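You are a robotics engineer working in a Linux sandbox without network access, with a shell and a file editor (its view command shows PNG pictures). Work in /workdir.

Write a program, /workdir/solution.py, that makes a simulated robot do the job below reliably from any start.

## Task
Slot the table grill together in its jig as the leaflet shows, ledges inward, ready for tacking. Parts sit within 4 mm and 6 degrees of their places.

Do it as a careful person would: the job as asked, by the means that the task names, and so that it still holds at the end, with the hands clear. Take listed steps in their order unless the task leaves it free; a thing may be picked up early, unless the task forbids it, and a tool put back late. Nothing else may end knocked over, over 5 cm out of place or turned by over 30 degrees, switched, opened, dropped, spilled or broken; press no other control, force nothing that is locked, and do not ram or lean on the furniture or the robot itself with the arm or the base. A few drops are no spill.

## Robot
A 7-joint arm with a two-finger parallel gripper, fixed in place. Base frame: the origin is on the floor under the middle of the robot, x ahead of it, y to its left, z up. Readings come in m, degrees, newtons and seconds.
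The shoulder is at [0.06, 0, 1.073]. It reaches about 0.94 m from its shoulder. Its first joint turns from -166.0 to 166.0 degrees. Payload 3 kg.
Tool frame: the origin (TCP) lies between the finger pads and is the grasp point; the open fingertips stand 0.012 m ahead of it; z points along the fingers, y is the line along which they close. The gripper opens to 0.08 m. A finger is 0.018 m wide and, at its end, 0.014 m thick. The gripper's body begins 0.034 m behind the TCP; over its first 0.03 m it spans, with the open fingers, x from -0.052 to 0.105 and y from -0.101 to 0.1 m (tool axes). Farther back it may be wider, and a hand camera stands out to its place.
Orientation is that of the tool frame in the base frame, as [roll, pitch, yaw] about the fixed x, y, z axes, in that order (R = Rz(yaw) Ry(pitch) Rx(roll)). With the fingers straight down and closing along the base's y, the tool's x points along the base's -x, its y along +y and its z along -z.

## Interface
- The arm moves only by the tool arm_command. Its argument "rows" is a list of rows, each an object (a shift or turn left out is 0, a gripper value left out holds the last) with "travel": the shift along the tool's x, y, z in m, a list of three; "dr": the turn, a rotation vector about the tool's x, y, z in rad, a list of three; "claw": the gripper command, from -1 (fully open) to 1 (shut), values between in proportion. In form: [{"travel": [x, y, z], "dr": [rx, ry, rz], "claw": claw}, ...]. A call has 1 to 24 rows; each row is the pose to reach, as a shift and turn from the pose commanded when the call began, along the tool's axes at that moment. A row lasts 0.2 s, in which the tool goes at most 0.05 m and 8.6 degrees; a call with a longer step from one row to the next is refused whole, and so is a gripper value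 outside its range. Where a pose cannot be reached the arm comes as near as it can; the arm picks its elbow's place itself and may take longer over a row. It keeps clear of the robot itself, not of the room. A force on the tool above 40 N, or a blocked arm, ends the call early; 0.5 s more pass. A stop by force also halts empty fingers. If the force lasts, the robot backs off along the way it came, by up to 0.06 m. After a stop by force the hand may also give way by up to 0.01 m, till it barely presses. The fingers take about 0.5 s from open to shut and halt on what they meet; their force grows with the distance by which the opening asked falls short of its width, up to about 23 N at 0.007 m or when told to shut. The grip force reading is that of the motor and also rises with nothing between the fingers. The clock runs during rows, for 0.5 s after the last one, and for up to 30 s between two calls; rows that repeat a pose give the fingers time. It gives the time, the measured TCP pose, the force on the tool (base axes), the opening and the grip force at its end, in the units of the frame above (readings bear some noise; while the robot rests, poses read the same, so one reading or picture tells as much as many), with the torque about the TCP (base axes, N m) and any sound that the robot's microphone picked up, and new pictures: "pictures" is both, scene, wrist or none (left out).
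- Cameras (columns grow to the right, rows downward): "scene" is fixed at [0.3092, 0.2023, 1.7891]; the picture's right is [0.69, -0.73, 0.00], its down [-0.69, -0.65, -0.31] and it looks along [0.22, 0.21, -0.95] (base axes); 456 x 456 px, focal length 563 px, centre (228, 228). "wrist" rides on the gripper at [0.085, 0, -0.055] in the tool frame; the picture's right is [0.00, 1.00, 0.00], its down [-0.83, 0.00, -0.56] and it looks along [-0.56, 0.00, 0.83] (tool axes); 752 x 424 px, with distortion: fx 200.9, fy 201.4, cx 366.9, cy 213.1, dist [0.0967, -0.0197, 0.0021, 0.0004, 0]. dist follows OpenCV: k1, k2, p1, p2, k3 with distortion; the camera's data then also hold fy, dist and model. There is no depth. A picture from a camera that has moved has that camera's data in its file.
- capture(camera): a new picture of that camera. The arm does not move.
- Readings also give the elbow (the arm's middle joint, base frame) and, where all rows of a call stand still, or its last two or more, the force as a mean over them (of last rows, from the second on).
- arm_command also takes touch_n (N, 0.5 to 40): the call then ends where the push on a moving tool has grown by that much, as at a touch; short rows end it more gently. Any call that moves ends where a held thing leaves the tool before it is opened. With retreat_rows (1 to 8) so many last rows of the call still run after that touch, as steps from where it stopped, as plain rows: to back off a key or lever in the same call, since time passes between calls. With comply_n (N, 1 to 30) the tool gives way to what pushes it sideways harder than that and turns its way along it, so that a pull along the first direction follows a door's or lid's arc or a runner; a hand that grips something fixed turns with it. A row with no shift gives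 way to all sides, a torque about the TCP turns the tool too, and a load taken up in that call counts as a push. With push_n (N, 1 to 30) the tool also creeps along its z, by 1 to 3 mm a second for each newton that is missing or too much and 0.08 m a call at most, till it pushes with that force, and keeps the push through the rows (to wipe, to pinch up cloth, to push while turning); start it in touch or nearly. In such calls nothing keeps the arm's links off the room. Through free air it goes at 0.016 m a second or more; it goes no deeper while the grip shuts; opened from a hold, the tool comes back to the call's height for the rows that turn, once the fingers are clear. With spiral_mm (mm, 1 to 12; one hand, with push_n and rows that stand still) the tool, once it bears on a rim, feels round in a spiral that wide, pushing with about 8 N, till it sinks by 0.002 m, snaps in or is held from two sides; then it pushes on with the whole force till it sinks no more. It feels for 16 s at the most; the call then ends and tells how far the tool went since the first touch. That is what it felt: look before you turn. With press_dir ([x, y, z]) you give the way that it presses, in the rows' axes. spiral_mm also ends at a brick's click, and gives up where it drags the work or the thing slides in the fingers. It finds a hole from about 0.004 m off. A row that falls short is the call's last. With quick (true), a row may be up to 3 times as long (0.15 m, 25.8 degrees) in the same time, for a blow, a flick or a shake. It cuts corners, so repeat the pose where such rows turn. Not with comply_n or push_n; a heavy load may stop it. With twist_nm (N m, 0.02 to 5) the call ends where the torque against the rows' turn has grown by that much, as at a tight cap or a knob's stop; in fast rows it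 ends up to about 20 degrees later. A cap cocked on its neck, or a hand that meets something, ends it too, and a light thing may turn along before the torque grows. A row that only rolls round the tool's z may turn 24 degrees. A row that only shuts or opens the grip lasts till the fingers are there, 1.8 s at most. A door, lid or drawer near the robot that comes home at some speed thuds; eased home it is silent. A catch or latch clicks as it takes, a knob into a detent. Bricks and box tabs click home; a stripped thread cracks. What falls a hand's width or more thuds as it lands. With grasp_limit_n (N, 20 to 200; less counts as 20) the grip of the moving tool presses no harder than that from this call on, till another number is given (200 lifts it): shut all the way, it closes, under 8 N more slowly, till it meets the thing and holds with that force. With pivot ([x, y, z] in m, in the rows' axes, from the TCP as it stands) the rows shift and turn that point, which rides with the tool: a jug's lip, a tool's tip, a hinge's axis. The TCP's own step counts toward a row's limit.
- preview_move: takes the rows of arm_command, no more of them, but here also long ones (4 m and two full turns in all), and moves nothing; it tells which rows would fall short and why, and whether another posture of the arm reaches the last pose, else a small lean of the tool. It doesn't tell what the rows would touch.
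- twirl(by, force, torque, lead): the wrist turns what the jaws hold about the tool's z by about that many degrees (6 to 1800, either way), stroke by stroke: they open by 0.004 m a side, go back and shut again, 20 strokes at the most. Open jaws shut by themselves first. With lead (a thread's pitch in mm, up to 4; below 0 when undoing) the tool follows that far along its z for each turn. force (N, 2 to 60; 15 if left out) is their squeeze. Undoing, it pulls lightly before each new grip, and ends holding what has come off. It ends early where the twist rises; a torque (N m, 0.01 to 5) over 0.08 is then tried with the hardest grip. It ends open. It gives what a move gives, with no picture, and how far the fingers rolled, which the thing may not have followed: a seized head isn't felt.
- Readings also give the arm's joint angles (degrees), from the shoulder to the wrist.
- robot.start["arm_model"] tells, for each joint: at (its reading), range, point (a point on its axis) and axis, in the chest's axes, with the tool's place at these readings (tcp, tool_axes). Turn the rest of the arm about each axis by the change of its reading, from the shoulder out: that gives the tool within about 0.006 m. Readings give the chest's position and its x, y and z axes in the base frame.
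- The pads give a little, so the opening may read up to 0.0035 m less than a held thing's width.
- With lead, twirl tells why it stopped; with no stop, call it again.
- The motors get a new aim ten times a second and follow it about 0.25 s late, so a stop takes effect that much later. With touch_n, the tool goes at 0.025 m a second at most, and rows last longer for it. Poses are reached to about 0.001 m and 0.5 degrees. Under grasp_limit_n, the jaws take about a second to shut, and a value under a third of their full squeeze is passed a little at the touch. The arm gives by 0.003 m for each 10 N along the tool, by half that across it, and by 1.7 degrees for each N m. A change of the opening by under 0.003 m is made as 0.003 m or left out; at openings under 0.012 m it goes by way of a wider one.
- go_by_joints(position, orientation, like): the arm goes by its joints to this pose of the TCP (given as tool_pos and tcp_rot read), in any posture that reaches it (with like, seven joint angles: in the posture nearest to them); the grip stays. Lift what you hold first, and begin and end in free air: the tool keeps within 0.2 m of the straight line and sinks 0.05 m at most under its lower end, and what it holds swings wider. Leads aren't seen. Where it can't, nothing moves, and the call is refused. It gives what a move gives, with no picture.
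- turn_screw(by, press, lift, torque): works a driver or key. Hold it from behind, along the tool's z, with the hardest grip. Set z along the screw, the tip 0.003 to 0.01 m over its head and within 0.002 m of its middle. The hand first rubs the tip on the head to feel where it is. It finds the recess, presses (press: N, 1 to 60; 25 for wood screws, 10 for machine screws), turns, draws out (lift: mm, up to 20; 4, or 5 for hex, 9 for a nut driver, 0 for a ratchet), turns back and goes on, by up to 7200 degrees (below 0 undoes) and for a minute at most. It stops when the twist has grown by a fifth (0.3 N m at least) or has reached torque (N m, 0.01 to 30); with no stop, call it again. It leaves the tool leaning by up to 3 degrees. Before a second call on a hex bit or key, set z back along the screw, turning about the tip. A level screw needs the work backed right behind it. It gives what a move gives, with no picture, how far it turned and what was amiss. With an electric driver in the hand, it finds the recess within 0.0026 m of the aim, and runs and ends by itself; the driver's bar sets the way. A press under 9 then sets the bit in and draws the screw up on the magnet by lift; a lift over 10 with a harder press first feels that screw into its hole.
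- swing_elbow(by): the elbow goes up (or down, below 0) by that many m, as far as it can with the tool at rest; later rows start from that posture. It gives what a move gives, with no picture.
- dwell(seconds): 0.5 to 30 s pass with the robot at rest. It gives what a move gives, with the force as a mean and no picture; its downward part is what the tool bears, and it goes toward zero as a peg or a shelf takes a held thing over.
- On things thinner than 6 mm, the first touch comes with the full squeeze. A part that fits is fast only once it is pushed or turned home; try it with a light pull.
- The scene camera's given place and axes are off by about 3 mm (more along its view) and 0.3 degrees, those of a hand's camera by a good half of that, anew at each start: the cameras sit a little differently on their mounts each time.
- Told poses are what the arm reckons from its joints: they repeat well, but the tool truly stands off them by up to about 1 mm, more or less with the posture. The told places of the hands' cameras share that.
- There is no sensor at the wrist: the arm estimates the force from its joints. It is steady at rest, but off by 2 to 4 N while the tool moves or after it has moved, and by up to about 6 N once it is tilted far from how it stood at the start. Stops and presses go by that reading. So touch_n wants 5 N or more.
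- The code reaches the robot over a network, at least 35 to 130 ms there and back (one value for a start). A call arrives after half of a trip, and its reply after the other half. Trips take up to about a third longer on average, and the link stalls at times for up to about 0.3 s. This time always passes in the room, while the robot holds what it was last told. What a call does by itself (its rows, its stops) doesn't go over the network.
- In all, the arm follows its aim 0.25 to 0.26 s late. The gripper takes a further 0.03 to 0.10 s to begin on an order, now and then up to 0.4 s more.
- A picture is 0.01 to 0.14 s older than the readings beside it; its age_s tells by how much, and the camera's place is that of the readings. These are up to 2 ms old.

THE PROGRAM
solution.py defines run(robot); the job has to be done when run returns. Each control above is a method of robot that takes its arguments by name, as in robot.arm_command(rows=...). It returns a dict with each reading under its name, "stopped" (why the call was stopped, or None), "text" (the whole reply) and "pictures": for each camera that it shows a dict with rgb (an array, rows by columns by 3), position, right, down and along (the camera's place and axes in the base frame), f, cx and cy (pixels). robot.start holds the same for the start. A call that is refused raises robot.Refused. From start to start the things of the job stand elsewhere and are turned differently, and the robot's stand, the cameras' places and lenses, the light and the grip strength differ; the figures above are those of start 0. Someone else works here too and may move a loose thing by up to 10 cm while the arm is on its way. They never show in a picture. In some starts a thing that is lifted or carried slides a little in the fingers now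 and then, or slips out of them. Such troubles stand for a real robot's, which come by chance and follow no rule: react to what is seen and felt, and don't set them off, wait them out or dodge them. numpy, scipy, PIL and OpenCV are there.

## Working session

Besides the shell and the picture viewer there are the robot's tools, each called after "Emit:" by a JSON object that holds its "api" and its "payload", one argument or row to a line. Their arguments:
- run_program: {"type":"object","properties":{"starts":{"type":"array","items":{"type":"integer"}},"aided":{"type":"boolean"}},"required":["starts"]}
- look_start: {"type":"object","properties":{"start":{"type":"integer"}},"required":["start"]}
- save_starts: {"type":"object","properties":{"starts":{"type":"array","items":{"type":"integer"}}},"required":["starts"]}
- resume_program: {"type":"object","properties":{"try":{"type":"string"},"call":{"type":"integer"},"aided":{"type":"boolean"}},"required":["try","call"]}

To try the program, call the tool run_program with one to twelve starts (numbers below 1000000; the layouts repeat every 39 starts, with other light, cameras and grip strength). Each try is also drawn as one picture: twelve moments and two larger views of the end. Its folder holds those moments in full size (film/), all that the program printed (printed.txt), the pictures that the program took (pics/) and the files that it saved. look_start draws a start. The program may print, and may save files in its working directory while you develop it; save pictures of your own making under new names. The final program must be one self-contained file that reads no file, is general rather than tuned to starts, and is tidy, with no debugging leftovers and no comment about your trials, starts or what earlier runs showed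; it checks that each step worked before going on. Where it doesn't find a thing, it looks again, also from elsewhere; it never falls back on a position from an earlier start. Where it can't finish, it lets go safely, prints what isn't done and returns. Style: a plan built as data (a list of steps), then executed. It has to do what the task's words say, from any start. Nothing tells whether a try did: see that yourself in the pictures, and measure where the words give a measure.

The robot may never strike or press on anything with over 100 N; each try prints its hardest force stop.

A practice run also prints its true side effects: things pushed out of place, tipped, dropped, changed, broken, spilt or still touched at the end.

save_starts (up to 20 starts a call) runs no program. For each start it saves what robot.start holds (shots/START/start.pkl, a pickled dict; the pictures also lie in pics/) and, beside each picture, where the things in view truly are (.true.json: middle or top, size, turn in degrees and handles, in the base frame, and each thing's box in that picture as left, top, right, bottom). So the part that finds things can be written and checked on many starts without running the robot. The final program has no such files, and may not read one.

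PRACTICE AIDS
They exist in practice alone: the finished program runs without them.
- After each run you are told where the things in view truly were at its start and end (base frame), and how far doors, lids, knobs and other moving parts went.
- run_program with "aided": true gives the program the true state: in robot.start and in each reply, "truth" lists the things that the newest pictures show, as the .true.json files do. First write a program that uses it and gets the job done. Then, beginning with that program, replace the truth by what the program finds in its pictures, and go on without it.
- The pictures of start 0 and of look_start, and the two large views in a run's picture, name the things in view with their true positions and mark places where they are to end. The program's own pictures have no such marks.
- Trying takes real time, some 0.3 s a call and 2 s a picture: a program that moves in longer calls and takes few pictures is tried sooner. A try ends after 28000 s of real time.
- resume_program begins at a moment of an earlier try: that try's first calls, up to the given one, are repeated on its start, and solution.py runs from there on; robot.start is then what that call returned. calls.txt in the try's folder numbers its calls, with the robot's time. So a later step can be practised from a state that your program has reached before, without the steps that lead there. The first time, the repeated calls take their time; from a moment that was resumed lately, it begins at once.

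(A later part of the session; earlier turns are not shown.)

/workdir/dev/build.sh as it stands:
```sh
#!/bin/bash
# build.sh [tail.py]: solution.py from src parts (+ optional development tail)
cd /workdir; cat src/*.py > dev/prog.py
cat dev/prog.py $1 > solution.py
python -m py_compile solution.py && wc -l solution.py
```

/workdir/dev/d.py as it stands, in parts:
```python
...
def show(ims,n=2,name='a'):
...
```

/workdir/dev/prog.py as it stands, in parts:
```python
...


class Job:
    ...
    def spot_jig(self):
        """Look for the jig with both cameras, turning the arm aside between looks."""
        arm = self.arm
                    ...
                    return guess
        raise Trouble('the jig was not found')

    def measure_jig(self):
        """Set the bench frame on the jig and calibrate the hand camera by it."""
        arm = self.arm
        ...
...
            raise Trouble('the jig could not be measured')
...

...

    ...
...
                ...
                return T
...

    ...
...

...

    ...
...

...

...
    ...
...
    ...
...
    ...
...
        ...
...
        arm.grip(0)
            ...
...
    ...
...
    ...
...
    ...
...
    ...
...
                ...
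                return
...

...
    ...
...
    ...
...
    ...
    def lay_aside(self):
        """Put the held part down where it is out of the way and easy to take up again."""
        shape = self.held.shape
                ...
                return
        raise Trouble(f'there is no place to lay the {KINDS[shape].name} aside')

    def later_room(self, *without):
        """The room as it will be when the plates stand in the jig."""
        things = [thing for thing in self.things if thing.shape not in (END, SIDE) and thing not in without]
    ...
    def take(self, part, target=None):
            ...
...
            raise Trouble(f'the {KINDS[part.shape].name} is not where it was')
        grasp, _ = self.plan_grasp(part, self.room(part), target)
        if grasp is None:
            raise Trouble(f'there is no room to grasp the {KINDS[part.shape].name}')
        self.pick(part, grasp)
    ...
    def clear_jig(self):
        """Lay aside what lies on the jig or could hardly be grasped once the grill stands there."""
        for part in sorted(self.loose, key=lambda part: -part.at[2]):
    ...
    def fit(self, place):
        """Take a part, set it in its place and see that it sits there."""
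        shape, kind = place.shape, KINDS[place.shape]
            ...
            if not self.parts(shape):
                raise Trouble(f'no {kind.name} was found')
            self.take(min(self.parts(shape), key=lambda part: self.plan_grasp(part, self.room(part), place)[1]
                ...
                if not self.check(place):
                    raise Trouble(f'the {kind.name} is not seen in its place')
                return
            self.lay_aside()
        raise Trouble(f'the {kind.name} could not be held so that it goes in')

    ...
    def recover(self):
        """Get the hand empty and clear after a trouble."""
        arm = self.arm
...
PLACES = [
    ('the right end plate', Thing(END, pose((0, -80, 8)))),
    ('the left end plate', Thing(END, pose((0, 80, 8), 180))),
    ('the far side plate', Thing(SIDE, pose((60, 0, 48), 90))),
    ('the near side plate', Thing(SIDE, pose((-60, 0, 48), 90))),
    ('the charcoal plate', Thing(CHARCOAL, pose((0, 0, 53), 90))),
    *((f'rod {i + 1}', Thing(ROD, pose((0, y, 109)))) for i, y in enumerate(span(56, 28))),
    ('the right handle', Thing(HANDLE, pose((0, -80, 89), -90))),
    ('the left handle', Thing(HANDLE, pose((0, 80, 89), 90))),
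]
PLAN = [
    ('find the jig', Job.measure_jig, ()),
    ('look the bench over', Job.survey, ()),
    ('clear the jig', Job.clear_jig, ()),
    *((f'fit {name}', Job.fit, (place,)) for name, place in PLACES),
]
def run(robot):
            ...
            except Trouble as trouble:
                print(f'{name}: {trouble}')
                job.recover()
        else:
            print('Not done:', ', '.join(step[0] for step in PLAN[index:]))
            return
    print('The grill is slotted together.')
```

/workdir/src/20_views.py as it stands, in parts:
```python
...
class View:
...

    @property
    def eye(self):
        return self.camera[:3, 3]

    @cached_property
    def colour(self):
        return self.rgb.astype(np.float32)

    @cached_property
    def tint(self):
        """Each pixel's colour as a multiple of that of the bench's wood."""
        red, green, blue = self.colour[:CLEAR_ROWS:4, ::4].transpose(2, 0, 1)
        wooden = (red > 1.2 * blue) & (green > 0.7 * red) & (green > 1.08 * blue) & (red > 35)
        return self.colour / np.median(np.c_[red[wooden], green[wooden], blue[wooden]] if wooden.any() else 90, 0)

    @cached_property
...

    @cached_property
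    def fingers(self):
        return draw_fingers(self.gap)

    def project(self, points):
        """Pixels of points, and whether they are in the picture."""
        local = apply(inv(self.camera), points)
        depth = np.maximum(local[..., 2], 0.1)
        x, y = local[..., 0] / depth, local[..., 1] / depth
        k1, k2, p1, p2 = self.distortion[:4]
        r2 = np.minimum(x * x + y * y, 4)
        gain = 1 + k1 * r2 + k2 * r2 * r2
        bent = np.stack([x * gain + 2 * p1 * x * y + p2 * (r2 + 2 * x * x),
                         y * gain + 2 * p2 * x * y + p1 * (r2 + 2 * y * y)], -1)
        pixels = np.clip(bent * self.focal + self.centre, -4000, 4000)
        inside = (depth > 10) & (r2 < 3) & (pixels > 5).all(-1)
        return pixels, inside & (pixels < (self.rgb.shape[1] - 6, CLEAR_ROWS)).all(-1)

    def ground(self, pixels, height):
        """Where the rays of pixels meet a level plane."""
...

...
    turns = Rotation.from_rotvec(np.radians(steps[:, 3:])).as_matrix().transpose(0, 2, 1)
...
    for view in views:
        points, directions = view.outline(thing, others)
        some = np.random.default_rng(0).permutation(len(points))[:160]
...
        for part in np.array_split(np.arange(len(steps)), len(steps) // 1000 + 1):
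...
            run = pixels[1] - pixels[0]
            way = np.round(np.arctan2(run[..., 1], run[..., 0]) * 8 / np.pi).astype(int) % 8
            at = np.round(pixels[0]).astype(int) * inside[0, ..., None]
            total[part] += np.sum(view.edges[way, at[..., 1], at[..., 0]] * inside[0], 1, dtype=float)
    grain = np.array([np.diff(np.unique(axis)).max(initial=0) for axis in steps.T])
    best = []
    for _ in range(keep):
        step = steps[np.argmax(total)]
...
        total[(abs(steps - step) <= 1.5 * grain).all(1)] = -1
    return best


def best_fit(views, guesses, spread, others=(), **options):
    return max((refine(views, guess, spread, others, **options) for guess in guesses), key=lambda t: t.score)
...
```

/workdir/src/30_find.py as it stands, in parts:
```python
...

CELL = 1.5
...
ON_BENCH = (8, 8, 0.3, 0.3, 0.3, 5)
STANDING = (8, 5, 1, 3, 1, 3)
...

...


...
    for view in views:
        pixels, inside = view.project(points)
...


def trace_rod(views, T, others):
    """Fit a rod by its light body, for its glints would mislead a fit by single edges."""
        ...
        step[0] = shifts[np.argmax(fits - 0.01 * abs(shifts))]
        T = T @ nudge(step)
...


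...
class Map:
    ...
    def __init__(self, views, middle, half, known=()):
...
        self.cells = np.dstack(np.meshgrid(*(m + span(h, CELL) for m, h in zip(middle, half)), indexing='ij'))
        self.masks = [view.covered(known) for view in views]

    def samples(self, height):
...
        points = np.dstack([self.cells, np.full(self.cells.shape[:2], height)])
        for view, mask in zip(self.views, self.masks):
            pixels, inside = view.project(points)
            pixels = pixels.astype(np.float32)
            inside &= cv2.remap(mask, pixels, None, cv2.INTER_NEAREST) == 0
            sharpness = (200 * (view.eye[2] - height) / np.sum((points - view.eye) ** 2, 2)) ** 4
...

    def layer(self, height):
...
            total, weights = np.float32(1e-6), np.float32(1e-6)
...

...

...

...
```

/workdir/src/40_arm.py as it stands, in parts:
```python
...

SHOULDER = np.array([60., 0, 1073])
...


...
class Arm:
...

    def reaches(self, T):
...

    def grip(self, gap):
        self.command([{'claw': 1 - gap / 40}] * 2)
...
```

View /workdir/v/a.png

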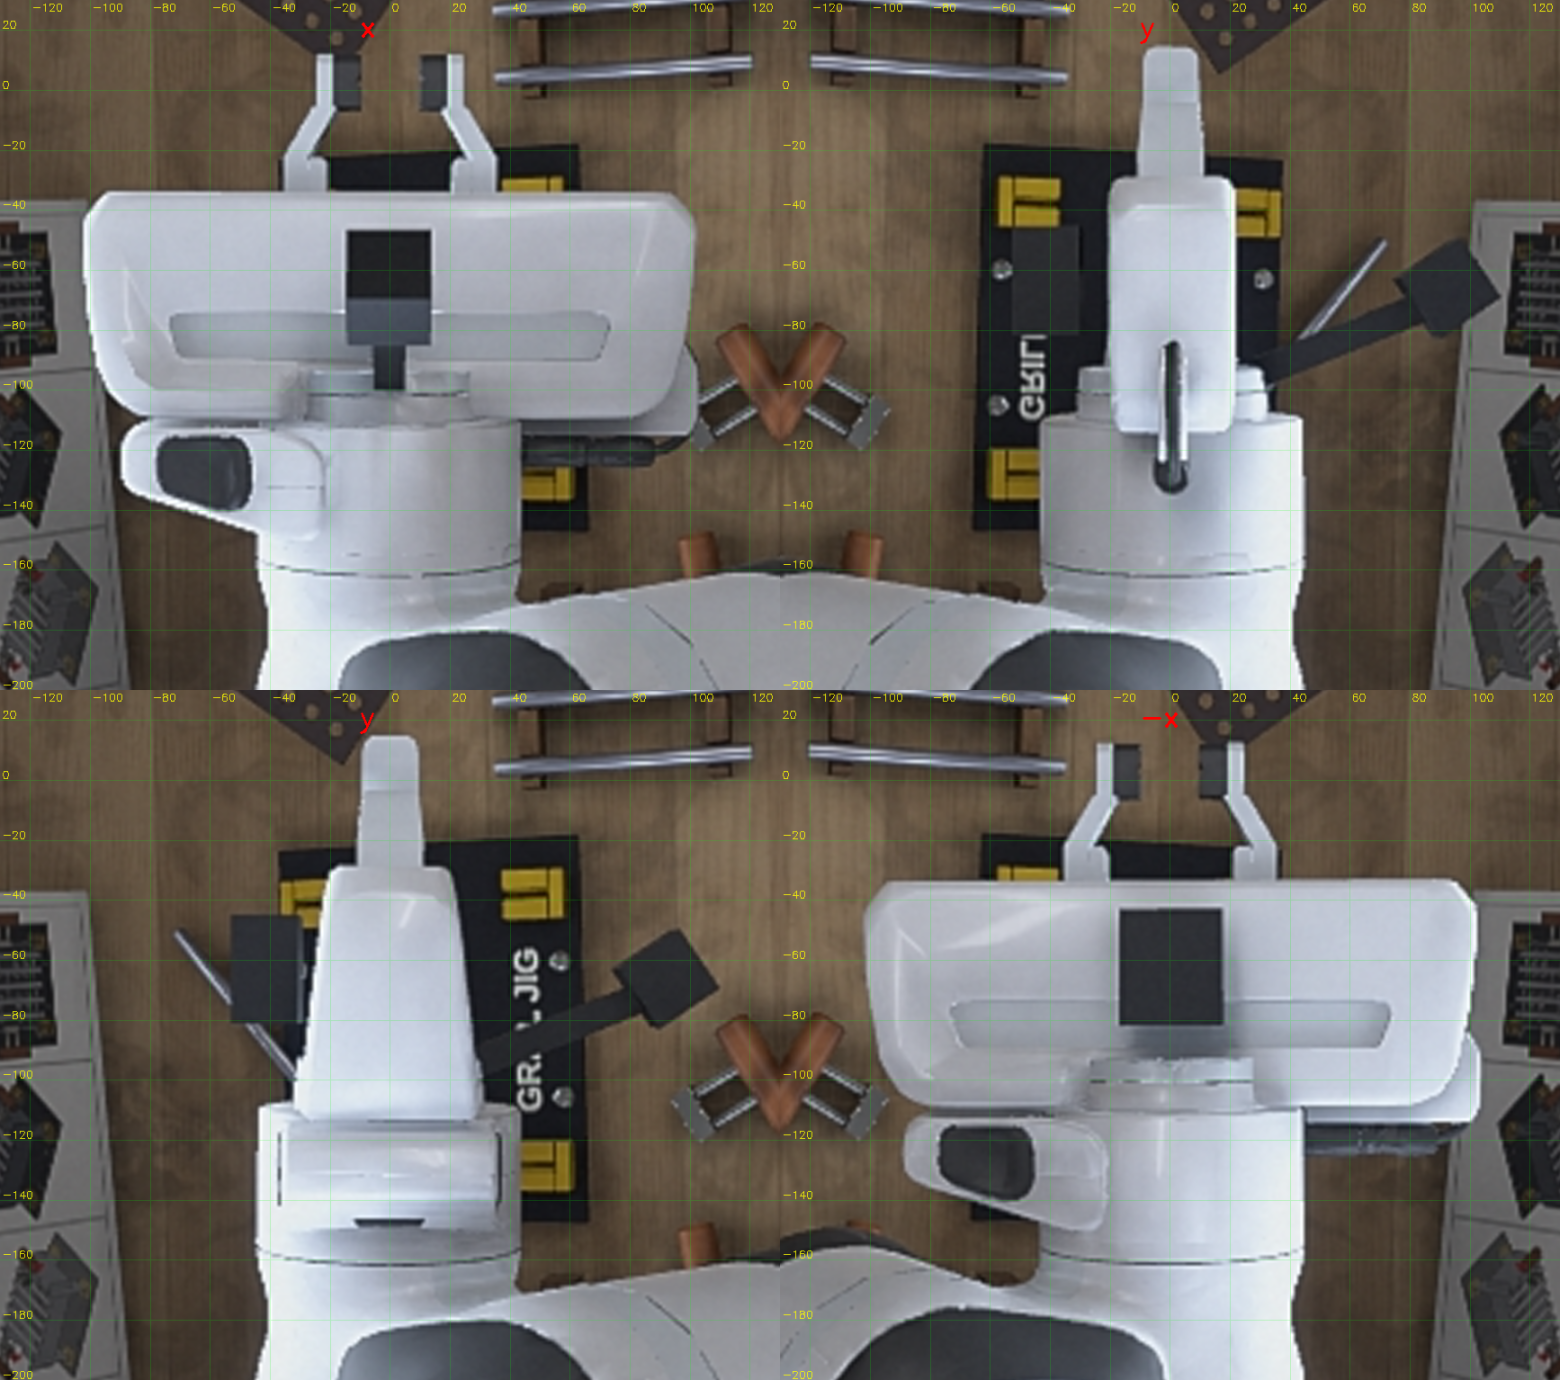

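```bash
cd /workdir; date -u; wc -l src/*.py; python - <<'E'
p='src/20_views.py'; s=open(p).read()
a=s.index('def search('); b=s.index('def best_fit')
s=s[:a]+'''def search(views, thing, steps, others=(), keep=2, pivot=(0, 0, 0)):
    """The few distinct steps about a pivot in the thing that lay its edges best on those of the views."""
    turns = Rotation.from_rotvec(np.radians(steps[:, 3:])).as_matrix().transpose(0, 2, 1)
    frame, total = thing.pose @ pose(pivot), np.zeros(len(steps))
    for view in views:
        points, directions = view.outline(thing, others)
        some = np.random.default_rng(0).permutation(len(points))[:160]
        local = apply(inv(frame), np.stack([points[some], points[some] + 0.1 * directions[some]]))
        for part in np.array_split(np.arange(len(steps)), len(steps) // 1000 + 1):
            pixels, inside = view.project(apply(frame, local[:, None] @ turns[part] + steps[part, None, :3]))
            run = pixels[1] - pixels[0]
            way = np.round(np.arctan2(run[..., 1], run[..., 0]) * 8 / np.pi).astype(int) % 8
            at = np.round(pixels[0]).astype(int) * inside[0, ..., None]
            total[part] += np.sum(view.edges[way, at[..., 1], at[..., 0]] * inside[0], 1, dtype=float)
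    grain = np.array([np.diff(np.unique(axis)).max(initial=0) for axis in steps.T])
    best = []
    for _ in range(keep):
        step = steps[np.argmax(total)]
        best.append(Thing(thing.shape, frame @ nudge(step) @ inv(pose(pivot))))
        total[(abs(steps - step) <= 1.5 * grain).all(1)] = -1
    return best


'''+s[b:]
s=s.replace('''    @cached_property
    def fingers(self):''','''    @cached_property
    def bare(self):
        """The pixels that show the bench's wood."""
        red, green, blue = cv2.GaussianBlur(self.tint, None, 0.7).transpose(2, 0, 1) + 0.05
        return ((blue < 1.2 * red) & (green > 0.92 * red)).astype(np.uint8)

    @cached_property
    def fingers(self):''')
open(p,'w').write(s)

p='src/30_find.py'; s=open(p).read()
s=s.replace("LYING = (8, 5, 6, 0.1, 6, 5)\n","")
s=s.replace('''        T = T @ nudge(step)
    return Thing(ROD, level_rod(T), seen[body].mean())
''','''        T = T @ nudge(step)
    T = shifted(level_rod(T), z=-GLINT_HEIGHT)
    return Thing(ROD, shifted(T, z=max(0, 5 - T[2, 3] + 75 * abs(T[2, 0]))), seen[body].mean())
''')
s=s.replace("CELL = 1.5\n","CELL = 1.5\nGLINT_HEIGHT = 1.2\n")
a=s.index('    def samples(')
s=s[:a]+'''    def samples(self, height):
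        """For each view the pixels of the cells at this height, and how much the view counts there."""
        points = np.dstack([self.cells, np.full(self.cells.shape[:2], height)])
        for view, mask in zip(self.views, self.masks):
            pixels, inside = view.project(points)
            pixels = pixels.astype(np.float32)
            inside &= cv2.remap(mask, pixels, None, cv2.INTER_NEAREST) == 0
            sharpness = (200 * (view.eye[2] - height) / np.sum((points - view.eye) ** 2, 2)) ** 4
            yield view, pixels, (inside * sharpness).astype(np.float32)

    def layer(self, height):
        if height not in self.layers:
            total, weights = np.float32(1e-6), np.float32(1e-6)
            for view, pixels, weight in self.samples(height):
                total = total + cv2.remap(view.tint, pixels, None, cv2.INTER_LINEAR) * weight[..., None]
                weights = weights + weight
            self.layers[height] = total / weights[..., None]
        return self.layers[height]

    def sightings(self, height):
        """The cells at this height through which some view sees bare wood, and those where one sees else."""
        bare = other = False
        for view, pixels, weight in self.samples(height):
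            wood = cv2.remap(view.bare, pixels, None, cv2.INTER_NEAREST) > 0
            bare, other = bare | wood & (weight > 0.002), other | ~wood & (weight > 0.0002)
        return bare, other

    def bench(self):
        """The outline of the bench top."""
        wood = cv2.morphologyEx(self.sightings(0)[0].astype(np.uint8), cv2.MORPH_OPEN, np.ones((9, 9)))
        patch = max(cv2.findContours(wood, cv2.RETR_EXTERNAL, cv2.CHAIN_APPROX_SIMPLE)[0], key=cv2.contourArea)
        hull = cv2.convexHull(patch)[:, 0]
        return self.cells[hull[:, 1], hull[:, 0]]

    def clutter(self, bench, levels):
        """Points on whatever else stands on the bench; levels pairs heights to look at with heights to assume."""
        filled, heights = depth_in(bench, self.cells) > 6, np.zeros(self.cells.shape[:2])
        for level, top in levels:
            bare, other = self.sightings(level)
            filled &= ~bare & (other | (level > 20))
            filled = cv2.morphologyEx(filled.astype(np.uint8), cv2.MORPH_OPEN, np.ones((4, 4))) > 0
            heights[filled] = top
        cards = cv2.morphologyEx((heights > 100).astype(np.uint8), cv2.MORPH_OPEN, np.ones((9, 99))) > 0
        heights[cards] = np.minimum(heights, CARD_SLOPE * CELL * np.cumsum(cards, 0) + 15)[cards]
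        points = [lifted(self.cells[::2, ::2][heights[::2, ::2] > 0], 'xy', 12)]
        for level in (4, 12, *range(21, 270, 8)):
            solid = (heights >= level).astype(np.uint8)
            rim = self.cells[solid > cv2.erode(solid, np.ones((3, 3)))]
            points.append(lifted(rim[::1 if level < 25 else 3], 'xy', level))
        return np.vstack(points)

    def sweep(self, feature, respond, heights, turns, least, apart, most):
        """Poses at which respond(), tried at all these heights and turns, peaks above least."""
        shape = self.cells.shape[:2]
        size = int(np.hypot(*shape))
        best, found = np.zeros(shape, np.float32), np.zeros((*shape, 2))
        for height in heights:
            layer = feature(self.layer(height))
            for turn in turns:
                warp = cv2.getRotationMatrix2D((shape[1] / 2, shape[0] / 2), -turn, 1)
                warp[:, 2] += (size - shape[1]) / 2, (size - shape[0]) / 2
                response = cv2.warpAffine(respond(cv2.warpAffine(layer, warp, (size, size))), warp, shape[::-1],
                                          flags=cv2.INTER_LINEAR | cv2.WARP_INVERSE_MAP)
                found[response > best] = height, turn
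                best = np.maximum(best, response)
        poses = []
        while best.max() > least and len(poses) < most:
            cell = np.unravel_index(np.argmax(best), shape)
            poses.append(pose(np.r_[self.cells[cell], found[cell][0]], found[cell][1]))
            best[(abs((self.cells - self.cells[cell]) @ poses[-1][:2, :2]) < apart).all(2)] = 0
        return poses

    def nearest(self, T, count=5):
        views = [view for view in self.views if view.project(T[:3, 3])[1]]
        return sorted(views, key=lambda view: norm(view.eye - T[:3, 3]))[:count]

    def settle(self, guesses, steps, spread):
        """The best fit around these guesses, marked down where bare wood shows through it."""
        views = self.nearest(guesses[0].pose)
        guesses = [better for guess in guesses for better in search(views, guess, steps, self.known)]
        thing = best_fit(views, guesses, spread, self.known, reaches=(3, 2, 1.5))
        thing.score *= np.clip((solidity(views, thing) - 0.55) / 0.25, 0, 1)
        return thing

    def rods(self):
        rods = []
        for T in self.sweep(steel, lambda layer: bar(layer, 150, 10, 0.3), (5, 11, 17, 22),
                            range(0, 180, 3), 0.22, (100, 9), 10):
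            rod = trace_rod(self.nearest(T, 7), T, [*self.known, *rods])
            if rod.score > 0.5:
                rods.append(rod)
        return rods

    def handles(self):
        def feature(layer):
            return np.dstack([np.clip((redness(layer) - 0.1) / 0.12, 0, 1), np.clip(steel(layer) / 0.2, 0, 1)])

        def respond(layer):
            red, grey = layer[..., 0].copy(), layer[..., 1].copy()
            ends = mean(red, 14, 10, 44, 46) + mean(red, 14, 10, 44, -46)
            return (mean(red, 16, 66, 44) - ends - mean(red, 6, 66, 25)) * (0.6 + 0.4 * mean(grey, 34, 26, 11))

        steps = lattice(span(6, 1.5), span(6, 1.5), rz=span(9, 3))
        poses = self.sweep(feature, respond, [14], range(0, 360, 6), 0.45, (110, 45), 4)
        return [self.settle([Thing(HANDLE, shifted(T, z=-14))], steps, ON_BENCH) for T in poses]

    def charcoal_plates(self):
        def respond(layer):
            rim = [mean(layer, 140, 6, y=side * 51) - mean(layer, 140, 6, y=side * 62) for side in (1, -1)]
            rim += [mean(layer, 6, 100, side * 71) - mean(layer, 6, 100, side * 82) for side in (1, -1)]
            return np.mean(rim, 0) * mean(layer, 130, 24)

        steps = lattice(span(4.5, 1.5), span(4.5, 1.5), rz=span(4, 1))
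        poses = self.sweep(lambda layer: np.clip(steel(layer) / 0.2, 0, 1), respond, [3], range(0, 180, 4),
                           0.35, (90, 90), 2)
        return [self.settle([Thing(CHARCOAL, shifted(T, z=-3))], steps, ON_BENCH) for T in poses]

    def racked_plates(self, shape):
        length, height = np.ptp(shape.cloud, axis=0)[[0, 2]]
        steps = lattice(span(36, 1.5), span(3, 1.5), rz=span(1, 1))
        plates = []
        for T in self.sweep(steel, lambda layer: bar(layer, length, 3, 0.15), [RACK_FLOOR + height],
                            range(0, 180, 3), 0.2, (150, 15), 7):
            T = shifted(T, z=-height)
            if solidity(self.nearest(T), Thing(shape, T)) > 0.6:
                plates.append(self.settle([Thing(shape, T @ pose(yaw=turn)) for turn in (0, 180)], steps, STANDING))
        return plates

    def rod_racks(self):
        def respond(layer):
            return np.minimum(*(mean(layer, 9, 175, x) - (mean(layer, 6, 175, x - 12) + mean(layer, 6, 175, x + 12)) / 2
                                for x in (55, -55)))

        steps = lattice(span(4.5, 1.5), span(15, 1.5), rz=span(2, 1))
        poses = self.sweep(lambda layer: np.clip(redness(layer) / 0.1, 0, 1), respond, [17], range(0, 180, 3),
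                           0.2, (150, 150), 2)
        return [self.settle([Thing(ROD_RACK, shifted(T, z=-17))], steps, ON_BENCH) for T in poses]

    def find(self, shape):
        """The things of this shape that the views show, the surest first."""
        finders = {ROD: self.rods, HANDLE: self.handles, CHARCOAL: self.charcoal_plates, ROD_RACK: self.rod_racks}
        things = finders[shape]() if shape in finders else self.racked_plates(shape)
        return sorted((thing for thing in things if thing.score > 0.17), key=lambda thing: -thing.score)


'''
s=s.replace('''        self.views, self.known = views, known
''','''        self.views, self.known, self.layers = views, known, {}
''')
s=s.replace("GLINT_HEIGHT = 1.2\n","GLINT_HEIGHT = 1.2\nRACK_FLOOR = 6\nCARD_SLOPE = 2.8\nLOW_LEVELS = [(2, 0), (8, 22)]\nALL_LEVELS = LOW_LEVELS + [(36, 46), (50, 62), (85, 270)]\n")
s=s.replace('''def trace_rod(''','''def depth_in(outline, points):
    """How far points lie inside a convex outline."""
    inward = unit(np.roll(outline, -1, 0) - outline)[:, ::-1] * (1, -1)
    inward *= np.sign(np.sum(inward * (outline.mean(0) - outline), 1))[:, None]
    return (points @ inward.T - np.sum(inward * outline, 1)).min(-1)


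def solidity(views, thing):
    """The share of a thing's surface at which no view shows bare wood."""
    points = thing.cloud[::11]
    through = np.zeros(len(points), bool)
    for view in views:
        pixels, inside = view.project(points)
        columns, rows = np.round(pixels[inside]).astype(int).T
        through[inside] |= cv2.erode(view.bare, np.ones((5, 5)))[rows, columns] > 0
    return 1 - through.mean()


def trace_rod(''')
open(p,'w').write(s)

p='src/40_arm.py'; s=open(p).read()
a=s.index('    def reaches('); b=s.index('    def grip(')
s=s[:a]+'''    @property
    def shoulder(self):
        return apply(inv(self.frame), SHOULDER)

    def stretch(self, T):
        """How far the wrist has to stand from the shoulder for this tool pose."""
        flange = T[:3, 3] - 207 * T[:3, 2] - self.shoulder
        return norm(flange - 88 * unit(flange - flange @ T[:3, 2] * T[:3, 2]))

    def reaches(self, T):
        roll = lean_and_yaw(self.frame @ T)[1] - heading((self.frame @ T)[:3, 3] - SHOULDER)
        return NEAREST < self.stretch(T) < FARTHEST and -112 < roll < 202

    def path(self, A, B, step=40):
        """The poses on the straight way from A to B, one for each row."""
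        start, goal = self.frame @ A, self.frame @ B
        (lean, yaw), (end_lean, end_yaw) = lean_and_yaw(start), lean_and_yaw(goal)
        way = goal[:3, 3] - start[:3, 3]
        count = int(max(norm(way) / step, (abs(end_yaw - yaw) + np.degrees(norm(end_lean - lean))) / 7.5)) + 1
        shares = np.cumsum(np.r_[0.4, np.ones(count), 0.4] if count > 2 else np.ones(count))
        return [inv(self.frame) @ nudge(np.r_[start[:3, 3] + k * way, np.degrees(lean + k * (end_lean - lean))])
                @ hand((0, 0, 0), yaw + k * (end_yaw - yaw)) for k in shares / shares[-1]]

    def command(self, rows, **options):
        try:
            self.reading = self.robot.arm_command(rows=rows, **options)
        except self.robot.Refused as refusal:
            raise Trouble(f'a move was refused: {refusal}')

    def check_hold(self):
        if self.holding and (self.gap < 1.5 or 'left the tool' in (self.reading['stopped'] or '')):
            self.holding = False
            raise Slipped('the part slipped out of the fingers')

    def move(self, T, step=40, touch=None, gap=None):
        """Go straight to T; with touch (N), stop where the hand meets something and tell whether it did."""
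        path = self.path(self.commanded, T, step)
        grip = {} if gap is None else {'claw': 1 - gap / 40}
        for first in range(0, len(path), 24):
            steps = [offset(self.commanded, stop) for stop in path[first:first + 24]]
            rows = [{'travel': (s[:3] / 1000).tolist(), 'dr': np.radians(s[3:]).tolist(), **grip} for s in steps]
            self.command(rows, **({'touch_n': touch} if touch else {}))
            self.aim = self.aim @ nudge(steps[-1])
            stopped = self.reading['stopped']
            short = norm(offset(self.aim, self.told)[:3]) > 6
            if stopped or short:
                self.aim = self.told
            self.check_hold()
            if touch and (stopped or short):
                return True
            if stopped or short:
                raise Trouble(f'the arm fell short of its goal ({stopped or "out of reach"})')
        return False

    def trim(self, T, point=(0, 0, 0)):
        """Correct the tool sideways till a point of it stands as it would at T; gives the shift that takes."""
        for _ in range(3):
            miss = (apply(T, point) - apply(self.tool, point))[:2]
            if norm(miss) < 0.45:
                break
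            self.move(shifted(self.commanded, *np.clip(miss, -3, 3)))
        return (self.commanded - T)[:2, 3]

'''+s[b:]
s=s.replace("SHOULDER = np.array([60., 0, 1073])\n","SHOULDER = np.array([60., 0, 1073])\nNEAREST, FARTHEST = 218, 708\n")
open(p,'w').write(s)
E
cat > src/50_grasps.py <<'E'
# ---------------------------------------------------------------- grasps and the room for them

FINGERTIP = 12.3
HAND_BOXES = np.array([
    [(-21, -102, -75), (21, 102, -34)], [(-28, -102, -125), (28, 102, -75)],
    [(-55, -18, -82), (0, 18, -44)], [(72, -14, -84), (109, 14, -49)], [(0, -6, -102), (85, 6, -70)],
    [(-46, -92, -165), (46, 46, -110)], [(-60, -60, -300), (60, 60, -165)]], float)


@dataclass(eq=False)
class Grasp:
    """A tool pose in a part's frame, the opening to come with, and how awkward it is."""
    pose: np.ndarray
    opening: float
    cost: float


def grasps(x, z, openings, shifts=(0,), pitches=(0,), rolls=(0,), depths=(None,)):
    """Grasps about the point (x, z) of a part; a depth is how far the lowest finger corner goes below it."""
    found = []
    for opening, shift, pitch, roll, depth, yaw in itertools.product(openings, shifts, pitches, rolls, depths, (0, 180)):
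        cost = (shift / 30) ** 2 + (pitch / 12) ** 2 + (roll / 4) ** 2 + (openings[0] - opening) / 6 + yaw / 1800
        back = 0
        if depth is not None:
            corner = 9 * abs(np.sin(np.radians(pitch))) + (opening / 2 + 14.5) * abs(np.sin(np.radians(roll)))
            back = FINGERTIP - (depth - corner) / np.cos(np.radians(pitch))
            bite = FINGERTIP - back + 9 * abs(np.tan(np.radians(pitch)))
            cost += (depths[0] - depth) / 6 + max(0, 3.5 - bite) * 2 if bite > 1.2 else np.inf
        found.append(Grasp(hand((x + shift, 0, z), yaw, pitch, roll) @ pose((0, 0, -back)), opening, cost))
    return sorted((grasp for grasp in found if grasp.cost < np.inf), key=lambda grasp: grasp.cost)


@dataclass
class Kind:
    """What the hand needs to know of a part: entry is the height over its place at which it meets its guides."""
    name: str
    width: float
    entry: float
    turns: tuple
    grasps: list


KINDS = {
    END: Kind('end plate', 3, 14, (0,), grasps(0, 84, (16, 12))),
    SIDE: Kind('side plate', 3, 65, (0, 180), grasps(0, 44, (16, 12))),
    CHARCOAL: Kind('charcoal plate', 4, 60, (0, 180), grasps(0, 30, (22, 14), span(12, 12), span(30, 10), span(20, 4))),
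    ROD: Kind('rod', 9.2, 10, (0, 180),
              grasps(0, 0, (22, 16), (*span(48, 12), *span(72, 3)[:8], *span(72, 3)[-8:]), span(40, 10), span(6, 3),
                     (6.8, 4, 2.8))),
    HANDLE: Kind('handle', 25, 24, (0,), grasps(19.5, 16, (40, 32), (0,), span(20, 10), span(8, 4))),
}


def box_distance(points, boxes):
    return min(np.maximum(low - points, points - high).max(1).min(initial=99) for low, high in boxes)


def lowest(T, boxes):
    return (np.minimum(boxes[:, 0] * T[2, :3], boxes[:, 1] * T[2, :3]).sum(1) + T[2, 3]).min()


class Room:
    """The free space among things and clutter."""

    def __init__(self, things, clutter):
        self.points = np.vstack([clutter, *(thing.cloud for thing in things)])
        high = self.points[self.points[:, 2] > 18]
        self.high = high[np.unique(np.round(high / 5), axis=0, return_index=True)[1]]
        self.tree = cKDTree(self.points)

    def for_fingers(self, T, opening):
        """The clearance of the fingers, in which that under their tips counts fivefold."""
        half = opening / 2
        boxes = np.array([[(-9, -half - 14.5, -8), (9, half + 14.5, FINGERTIP)],
                          [(-10, -half - 20, -15), (10, half + 20, -8)],
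                          [(-11, -half - 27, -34), (11, half + 27, -15)]])
        near = apply(inv(T), self.points[self.tree.query_ball_point(T[:3, 3], half + 48)])
        return min(box_distance(near * (1, 1, 5), boxes * (1, 1, 5)), 5 * lowest(T, boxes))

    def for_hand(self, T):
        near = self.high[(abs(self.high[:, :2] - T[:2, 3]) < 200).all(1) & (self.high[:, 2] > T[2, 3] - 30)]
        return min(box_distance(apply(inv(T), near), HAND_BOXES), lowest(T, HAND_BOXES))

    def for_part(self, thing):
        return self.tree.query(thing.cloud[::3], distance_upper_bound=40)[0].min()

    def tightness(self, T, opening):
        """A cost that grows as the hand's clearances shrink; infinite where it does not fit."""
        fingers = self.for_fingers(T, opening)
        body = self.for_hand(T) if fingers > 0.8 else 0
        return max(0, 5 - fingers) + max(0, 12 - body) / 2 if body > 2.5 else np.inf


E
cat > src/60_job.py <<'E'
# ---------------------------------------------------------------- the job

CLEAR_HEIGHT = 135
JIG_VIEWS = [(0, 0, 200), (-90, 28, 170), (-90, 0, 150), (0, 0, 150), (90, 0, 150), (90, 28, 170), (180, 0, 150)]
BENCH_VIEWS = [(30, -290), (-140, -330), (-150, -90), (-150, 160), (-10, 200), (60, -130), (60, 60)]
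BENCH_AREA = (-10, -90), (290, 460)
WORK_AREA = Thing(Shape().box((-92, 92), (-105, 105), (8, 30)), np.eye(4))


def squared(relative):
    """A part's pose in the tool frame once the pads have closed flat on it."""
    y = np.array([0, np.sign(relative[1, 1]), 0])
    x = unit(relative[:3, 0] * (1, 0, 1))
    axes = np.c_[x, y, np.cross(x, y)]
    return placed(-axes @ (inv(relative)[:3, 3] * (1, 0, 1)), axes)


class Job:
    def __init__(self, robot, places):
        self.arm, self.places = Arm(robot), places
        self.fixtures, self.loose, self.fitted = [Thing(JIG, np.eye(4))], [], {}
        self.views, self.bench, self.clutter = [], None, np.zeros((0, 3))
        self.held = self.origin = None

    # -------- what stands where

    @property
    def things(self):
        return [*self.fixtures, *self.fitted.values(), *self.loose]

    def room(self, *without):
        return Room([thing for thing in self.things if thing not in without], self.clutter)

    def parts(self, shape):
        return [part for part in self.loose if part.shape is shape]

    def wanted(self, shape):
        return sum(place.shape is shape and place not in self.fitted for place in self.places)

    def spot_jig(self):
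        """Look for the jig with both cameras, turning the arm aside between looks."""
        arm = self.arm
        for bearing in (None, 70, -30, 20, -80, 120):
            if bearing is not None:
                arm.move(pose(SHOULDER * (1, 1, 0), bearing) @ hand((400, 0, BENCH_HEIGHT + 350)))
            for look in (arm.overview, arm.look):
                guess = guess_jig(look())
                if guess is not None:
                    return guess
        raise Trouble('the jig was not found')

    def measure_jig(self):
        """Set the bench frame on the jig and calibrate the hand camera by it."""
        arm = self.arm
        arm.frame = np.eye(4)
        arm.frame = self.spot_jig()
        arm.move(hand((-60, 0, 300)), gap=80)
        views = []
        for yaw, pitch, height in JIG_VIEWS:
            if arm.reaches(hand((0, 0, height), yaw, pitch)):
                arm.move(hand((0, 0, height), yaw, pitch))
                views.append(arm.look())
        steps = lattice(span(16, 2), span(16, 2), rz=span(6, 1.5))
        jig, mount = calibrate(views, search(views, Thing(JIG, np.eye(4)), steps)[0].pose)
        if jig.score < 0.35:
            raise Trouble('the jig could not be measured')
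        arm.frame, arm.mount = arm.frame @ jig.pose, mount
        for view in views:
            view.camera, view.tool = inv(jig.pose) @ view.camera, inv(jig.pose) @ view.tool
        self.views = views

    def survey(self):
        """Look the whole bench over and note the parts, the racks and all else that stands there."""
        views, self.views = self.views, []
        for x, y in BENCH_VIEWS + ([] if views else [(-40, 60), (-40, -80)]):
            poses = [hand((x - back, y, 190), 0, pitch) for back in (0, 30, 60, 90) for pitch in (10, 0, -10)]
            for T in filter(self.arm.reaches, poses):
                self.travel(T, 80)
                views.append(self.arm.look())
                break
        self.take_stock(views)

    def take_stock(self, views):
        self.loose, jig = [], self.fixtures[0]
        for shapes in ((END, SIDE), (ROD, HANDLE, CHARCOAL)):
            bench = Map(views, *BENCH_AREA, [*self.fitted.values(), *self.loose])
            for shape in filter(self.wanted, shapes):
                self.loose += bench.find(shape)[:self.wanted(shape)]
        if not any(thing.shape is ROD_RACK for thing in self.fixtures):
            self.fixtures += bench.find(ROD_RACK)[:1]
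        if not any(thing.shape is PLATE_RACK for thing in self.fixtures):
            self.fixtures += [Thing(PLATE_RACK, plate.pose) for plate in self.parts(END) + self.parts(SIDE)]
        self.bench = bench.bench()
        self.clutter = Map(views, *BENCH_AREA, self.things).clutter(self.bench, ALL_LEVELS)

    def viewpoint(self, thing, aside, room, height=CLEAR_HEIGHT + 10):
        """A tool pose from which the camera sees the whole thing, so far aside of its long axis."""
        outward = unit((thing.at - self.arm.shoulder) * (1, 1, 0))
        spot = thing.at * (1, 1, 0) + aside * unit(np.cross((0, 0, 1), thing.pose[:3, 0]))
        along, now = heading(thing.pose[:3, 0]), lean_and_yaw(self.arm.aim)[1]
        options = []
        for yaw, back, pitch, rise in itertools.product((along, along + 180, 0, 180), (0, 40, 80, 120, -50, -100),
                                                        (0, -15, 20), (0, 45)):
            T = hand(spot - back * outward + (0, 0, height + rise), yaw, pitch)
            seen = apply(inv(T @ MOUNT), thing.cloud[::40])
            down = seen[:, 1] / seen[:, 2]
            turn = abs(lean_and_yaw(self.arm.frame @ T)[1] - now)
            cost = abs(back) / 40 + abs(pitch) / 15 + rise / 30 + turn / 200 + 6 * np.mean((down < -0.95) | (down > 0.3))
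            options.append((cost, T))
        for _, T in sorted(options, key=lambda option: option[0]):
            if self.arm.reaches(T) and room.for_hand(T) > 12:
                return T
        raise Trouble('there is no place to look from')

    def look_at(self, thing, asides=(55, -55), **options):
        room, views = self.room(), []
        for aside in asides:
            self.travel(self.viewpoint(thing, aside, room, **options), 80)
            views.append(self.arm.look())
        return views

    def locate(self, part):
        """Look at a loose part from close by and put its pose right; gives None if it is gone."""
        for _ in range(3):
            views = self.look_at(part, height=max(CLEAR_HEIGHT + 10, part.cloud[:, 2].max() + 55))
            others = [thing for thing in self.things if thing is not part]
            tall = [thing for thing in others if thing.shape in (END, SIDE) or thing in self.fitted.values()]
            near = Map(views, part.at[:2], (190, 190), tall)
            if part.at[2] > 3 and part.shape is not ROD:
                guesses = [Thing(part.shape, part.pose @ pose(yaw=turn)) for turn in (0, 180)]
                found = [near.settle(guesses, lattice(span(9, 1.5), span(3, 1), rx=span(3, 1)), STANDING)]
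            else:
                found = near.find(part.shape)
            twins = [thing for thing in self.parts(part.shape) if thing is not part]
            found = [new for new in found if new.score > 0.17 and all(norm(new.at - old.at) > 12 for old in twins)]
            if not found:
                return None
            new = min(found, key=lambda thing: norm(thing.at - part.at))
            moved, part.pose = norm(new.at - part.at), new.pose
            if moved < 30:
                fresh = Map(views, part.at[:2], (110, 110), self.things).clutter(self.bench, LOW_LEVELS)
                kept = (abs(self.clutter[:, :2] - part.at[:2]) > 108).any(1) | (self.clutter[:, 2] > 25)
                self.clutter = np.vstack([self.clutter[kept], fresh])
                return part
        return None

    def inspect(self, place, views):
        """Fit a part at its place; it counts as fitted only if it is seen to sit there."""
        self.fitted.pop(place, None)
        others = self.things
        steps = lattice(span(6, 1.5), span(4.5, 1.5), span(4, 2), rx=span(3, 1.5) if place.shape is END else (0,))
        seen = best_fit(views, [place] + search(views, place, steps, others), (3, 3, 3, 3, 2, 2), others)
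        miss = offset(place.pose, seen.pose)
        if seen.score > 0.2 and norm(miss[:3]) < 3.5 and norm(miss[3 + (place.shape is ROD):]) < 5:
            self.fitted[place] = seen
        return place in self.fitted

    # -------- moving about

    def above(self, T, height):
        """The pose at this height over T, moved away from the robot where the arm cannot fold so far."""
        T = shifted(T, z=max(0, height - T[2, 3]))
        outward = unit((T[:3, 3] - self.arm.shoulder)[:2])
        while self.arm.stretch(T) < NEAREST + 15:
            T = shifted(T, *10 * outward)
        return T

    def travel(self, T, gap=None):
        """Go to T over the top of everything, and by way of the front where something tall is in the way."""
        arm, room = self.arm, Room([], self.clutter)
        hang = max(-apply(P, self.held.cloud)[:, 2].min() + P[2, 3] for P in (arm.tool, T)) if self.held else 0
        height = CLEAR_HEIGHT + max(hang, 10)
        stops = [self.above(arm.commanded, height), self.above(T, height)]
        if not all(room.for_hand(P) > 6 and NEAREST < arm.stretch(P) for P in arm.path(*stops)):
            front = [unit((P[:3, 3] - arm.shoulder)[:2]) * 420 + (arm.shoulder - P[:3, 3])[:2] for P in stops]
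            stops[1:1] = [shifted(P, *shift) for P, shift in zip(stops, front)]
        for i, stop in enumerate([*stops, T]):
            if norm(offset(arm.commanded, stop)) > 1 or i == len(stops) and gap and abs(arm.gap - gap) > 1:
                arm.move(stop, gap=gap if i else None)

    def tool_for(self, T):
        """The tool pose that brings the held part to the pose T."""
        return T @ inv(self.held.pose)

    def fit_cost(self, room, shape, T, opening):
        """How tight it is for the hand to put a part down or pick it up at the tool pose T."""
        if not all(self.arm.reaches(shifted(T, z=z)) for z in (0, 40)):
            return np.inf
        return room.tightness(T, opening)

    def best_turn(self, room, target, relative):
        """Of the poses that the target stands for, the one easiest for a part so held, and its cost."""
        kind = KINDS[target.shape]
        poses = [target.pose @ pose(yaw=turn) for turn in kind.turns]
        costs = [self.fit_cost(room, target.shape, T @ inv(relative), kind.width + 4)
                 + abs(heading((T @ inv(relative) @ DOWN)[:3, 0])) / 360 for T in poses]
        return poses[np.argmin(costs)], min(costs)

    def plan_grasp(self, part, room, target=None):
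        """The best grasp of a part and its cost; one that cannot take it straight to the target costs more."""
        best, least = None, np.inf
        for grasp in KINDS[part.shape].grasps:
            if grasp.cost >= least:
                break
            cost = grasp.cost + self.fit_cost(room, part.shape, part.pose @ grasp.pose, grasp.opening)
            if target and cost < least:
                cost += min(self.best_turn(room, target, squared(inv(grasp.pose)))[1] / 4, 8)
            if cost < least:
                best, least = grasp, cost
        return best, least

    def pick(self, part, grasp):
        arm, kind = self.arm, KINDS[part.shape]
        T = part.pose @ grasp.pose
        self.travel(shifted(T, z=40), grasp.opening)
        trim = arm.trim(T @ pose() if False else shifted(T, z=40))
        if arm.move(shifted(T, *trim), step=5, touch=6) and arm.tool[2, 3] > T[2, 3] + 2.5:
            raise Trouble(f'the fingers met something on the way to the {kind.name}')
        arm.grip(0)
        if abs(arm.gap - kind.width) > 2.2:
            arm.grip(max(grasp.opening, arm.gap + 6))
            raise Trouble(f'the fingers missed the {kind.name}')
        arm.holding = True
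        self.held, self.origin = Thing(part.shape, squared(inv(arm.tool) @ part.pose)), Thing(part.shape, part.pose)
        self.loose.remove(part)
        arm.move(shifted(arm.commanded, z=30), step=8)

    def read_grip(self):
        """See how the held part sits between the pads, for it may have slid."""
        view = self.arm.look()
        guess = Thing(self.held.shape, view.tool @ self.held.pose)
        steps = lattice(span(14, 0.7), z=np.arange(-14, 6, 1), ry=span(18, 1.2))
        spread = (4, 0.4, 4, 0.5, 3, 0.5)
        still = refine([view], guess, spread)
        slid = best_fit([view], search([view], guess, steps, keep=4, pivot=inv(self.held.pose)[:3, 3]), spread)
        seen = slid if slid.score > 1.1 * still.score else still
        self.held = Thing(guess.shape, inv(view.tool) @ seen.pose, seen.score)

    def hover(self, target, entry):
        """Bring the held part over a target and read the grip; gives the pose to lower it to, or None."""
        room = self.room()
        T, cost = self.best_turn(room, target, self.held.pose)
        if cost < np.inf:
            self.travel(self.tool_for(shifted(T, z=entry + 25)))
            self.read_grip()
            if self.fit_cost(room, target.shape, self.tool_for(T), KINDS[target.shape].width + 4) < np.inf:
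                return T
        return None

    def feel_to(self, T, trim, step=3):
        """Move the held part to T as far as it goes; gives the height by which it stays above."""
        self.arm.move(shifted(self.tool_for(T), *trim), step=step, touch=7)
        return (self.arm.tool @ self.held.pose)[2, 3] - T[2, 3]

    def line_up(self, T):
        self.arm.move(self.tool_for(T), step=10)
        return self.arm.trim(self.tool_for(T), self.held.at)

    def lower(self, T, trim, past=0):
        """Lower the held part to T, trying a little to each side where it catches."""
        for dx, dy in ((0, 0), (0, 1), (0, -1), (1, 0), (-1, 0), (1, 1), (-1, -1), (1, -1), (-1, 1)):
            aside = trim + 1.4 * T[:2, :2] @ (dx, dy)
            if dx or dy:
                self.arm.move(shifted(self.arm.commanded, z=3))
                self.arm.move(shifted(self.tool_for(T), *aside, (self.arm.commanded - self.tool_for(T))[2, 3]))
            if self.feel_to(shifted(T, z=-past), aside) - past < 2:
                return
        raise Trouble(f'the {KINDS[self.held.shape].name} would not go down')

    def mesh_side_plate(self, T):
        """Start a side plate's slots on the end plates, which may lean: one first, then drawn over to the other."""
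        left, right = (apply(seen.pose, (0, 0, 70))[1] - place.at[1] for place, seen in
                       sorted(self.fitted.items(), key=lambda item: -item[0].at[1]) if place.shape is END)
        drop = 9 if abs(left - right) > 2 else 0
        if not drop:
            left = right = (left + right) / 2

        def posed(shift, height, tilt):
            at = T[:3, 3] + (0, shift, height + tilt / 2)
            return pose(at, roll=-np.degrees(tilt / 160)) @ placed((0, 0, 0), T[:3, :3])

        trim = self.line_up(posed(left, 68, drop))
        self.lower(posed(left, 24, drop), trim)
        if drop:
            across = right + 0.6 * np.sign(left - right)
            self.feel_to(posed(across, 24, drop), trim, 2)
            self.lower(posed(across, 24, 0), trim)
        self.feel_to(posed(0, 22, 0), trim, 2)
        return trim

    def release(self):
        arm, width = self.arm, KINDS[self.held.shape].width
        arm.holding, self.held = False, None
        arm.grip(max(14, width + 5))
        arm.move(shifted(arm.commanded, z=35), step=10)

    def put(self, target, entry, meshing=False):
        """Put the held part at the target; tells whether it could be taken there as it is held."""
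        for tries_left in (2, 1, 0):
            T = self.hover(target, entry)
            if T is None:
                return False
            try:
                self.lower(T, self.mesh_side_plate(T) if meshing else self.line_up(shifted(T, z=entry + 3)), 2)
                break
            except Trouble:
                if not (tries_left and self.arm.holding):
                    raise
        self.release()
        return True

    def resting_places(self, shape):
        """Places to lay a part aside, the handiest first."""
        if shape is ROD:
            racks = [thing.pose for thing in self.fixtures if thing.shape is ROD_RACK]
            notches = [rack @ pose((0, y, 20)) for rack in racks for y in span(80, 40)]
            yield from sorted(notches, key=lambda T: -abs(abs(T[1, 3]) - 240) + 0 * T[0, 3], reverse=True)
        if shape is CHARCOAL and not self.wanted(SIDE):
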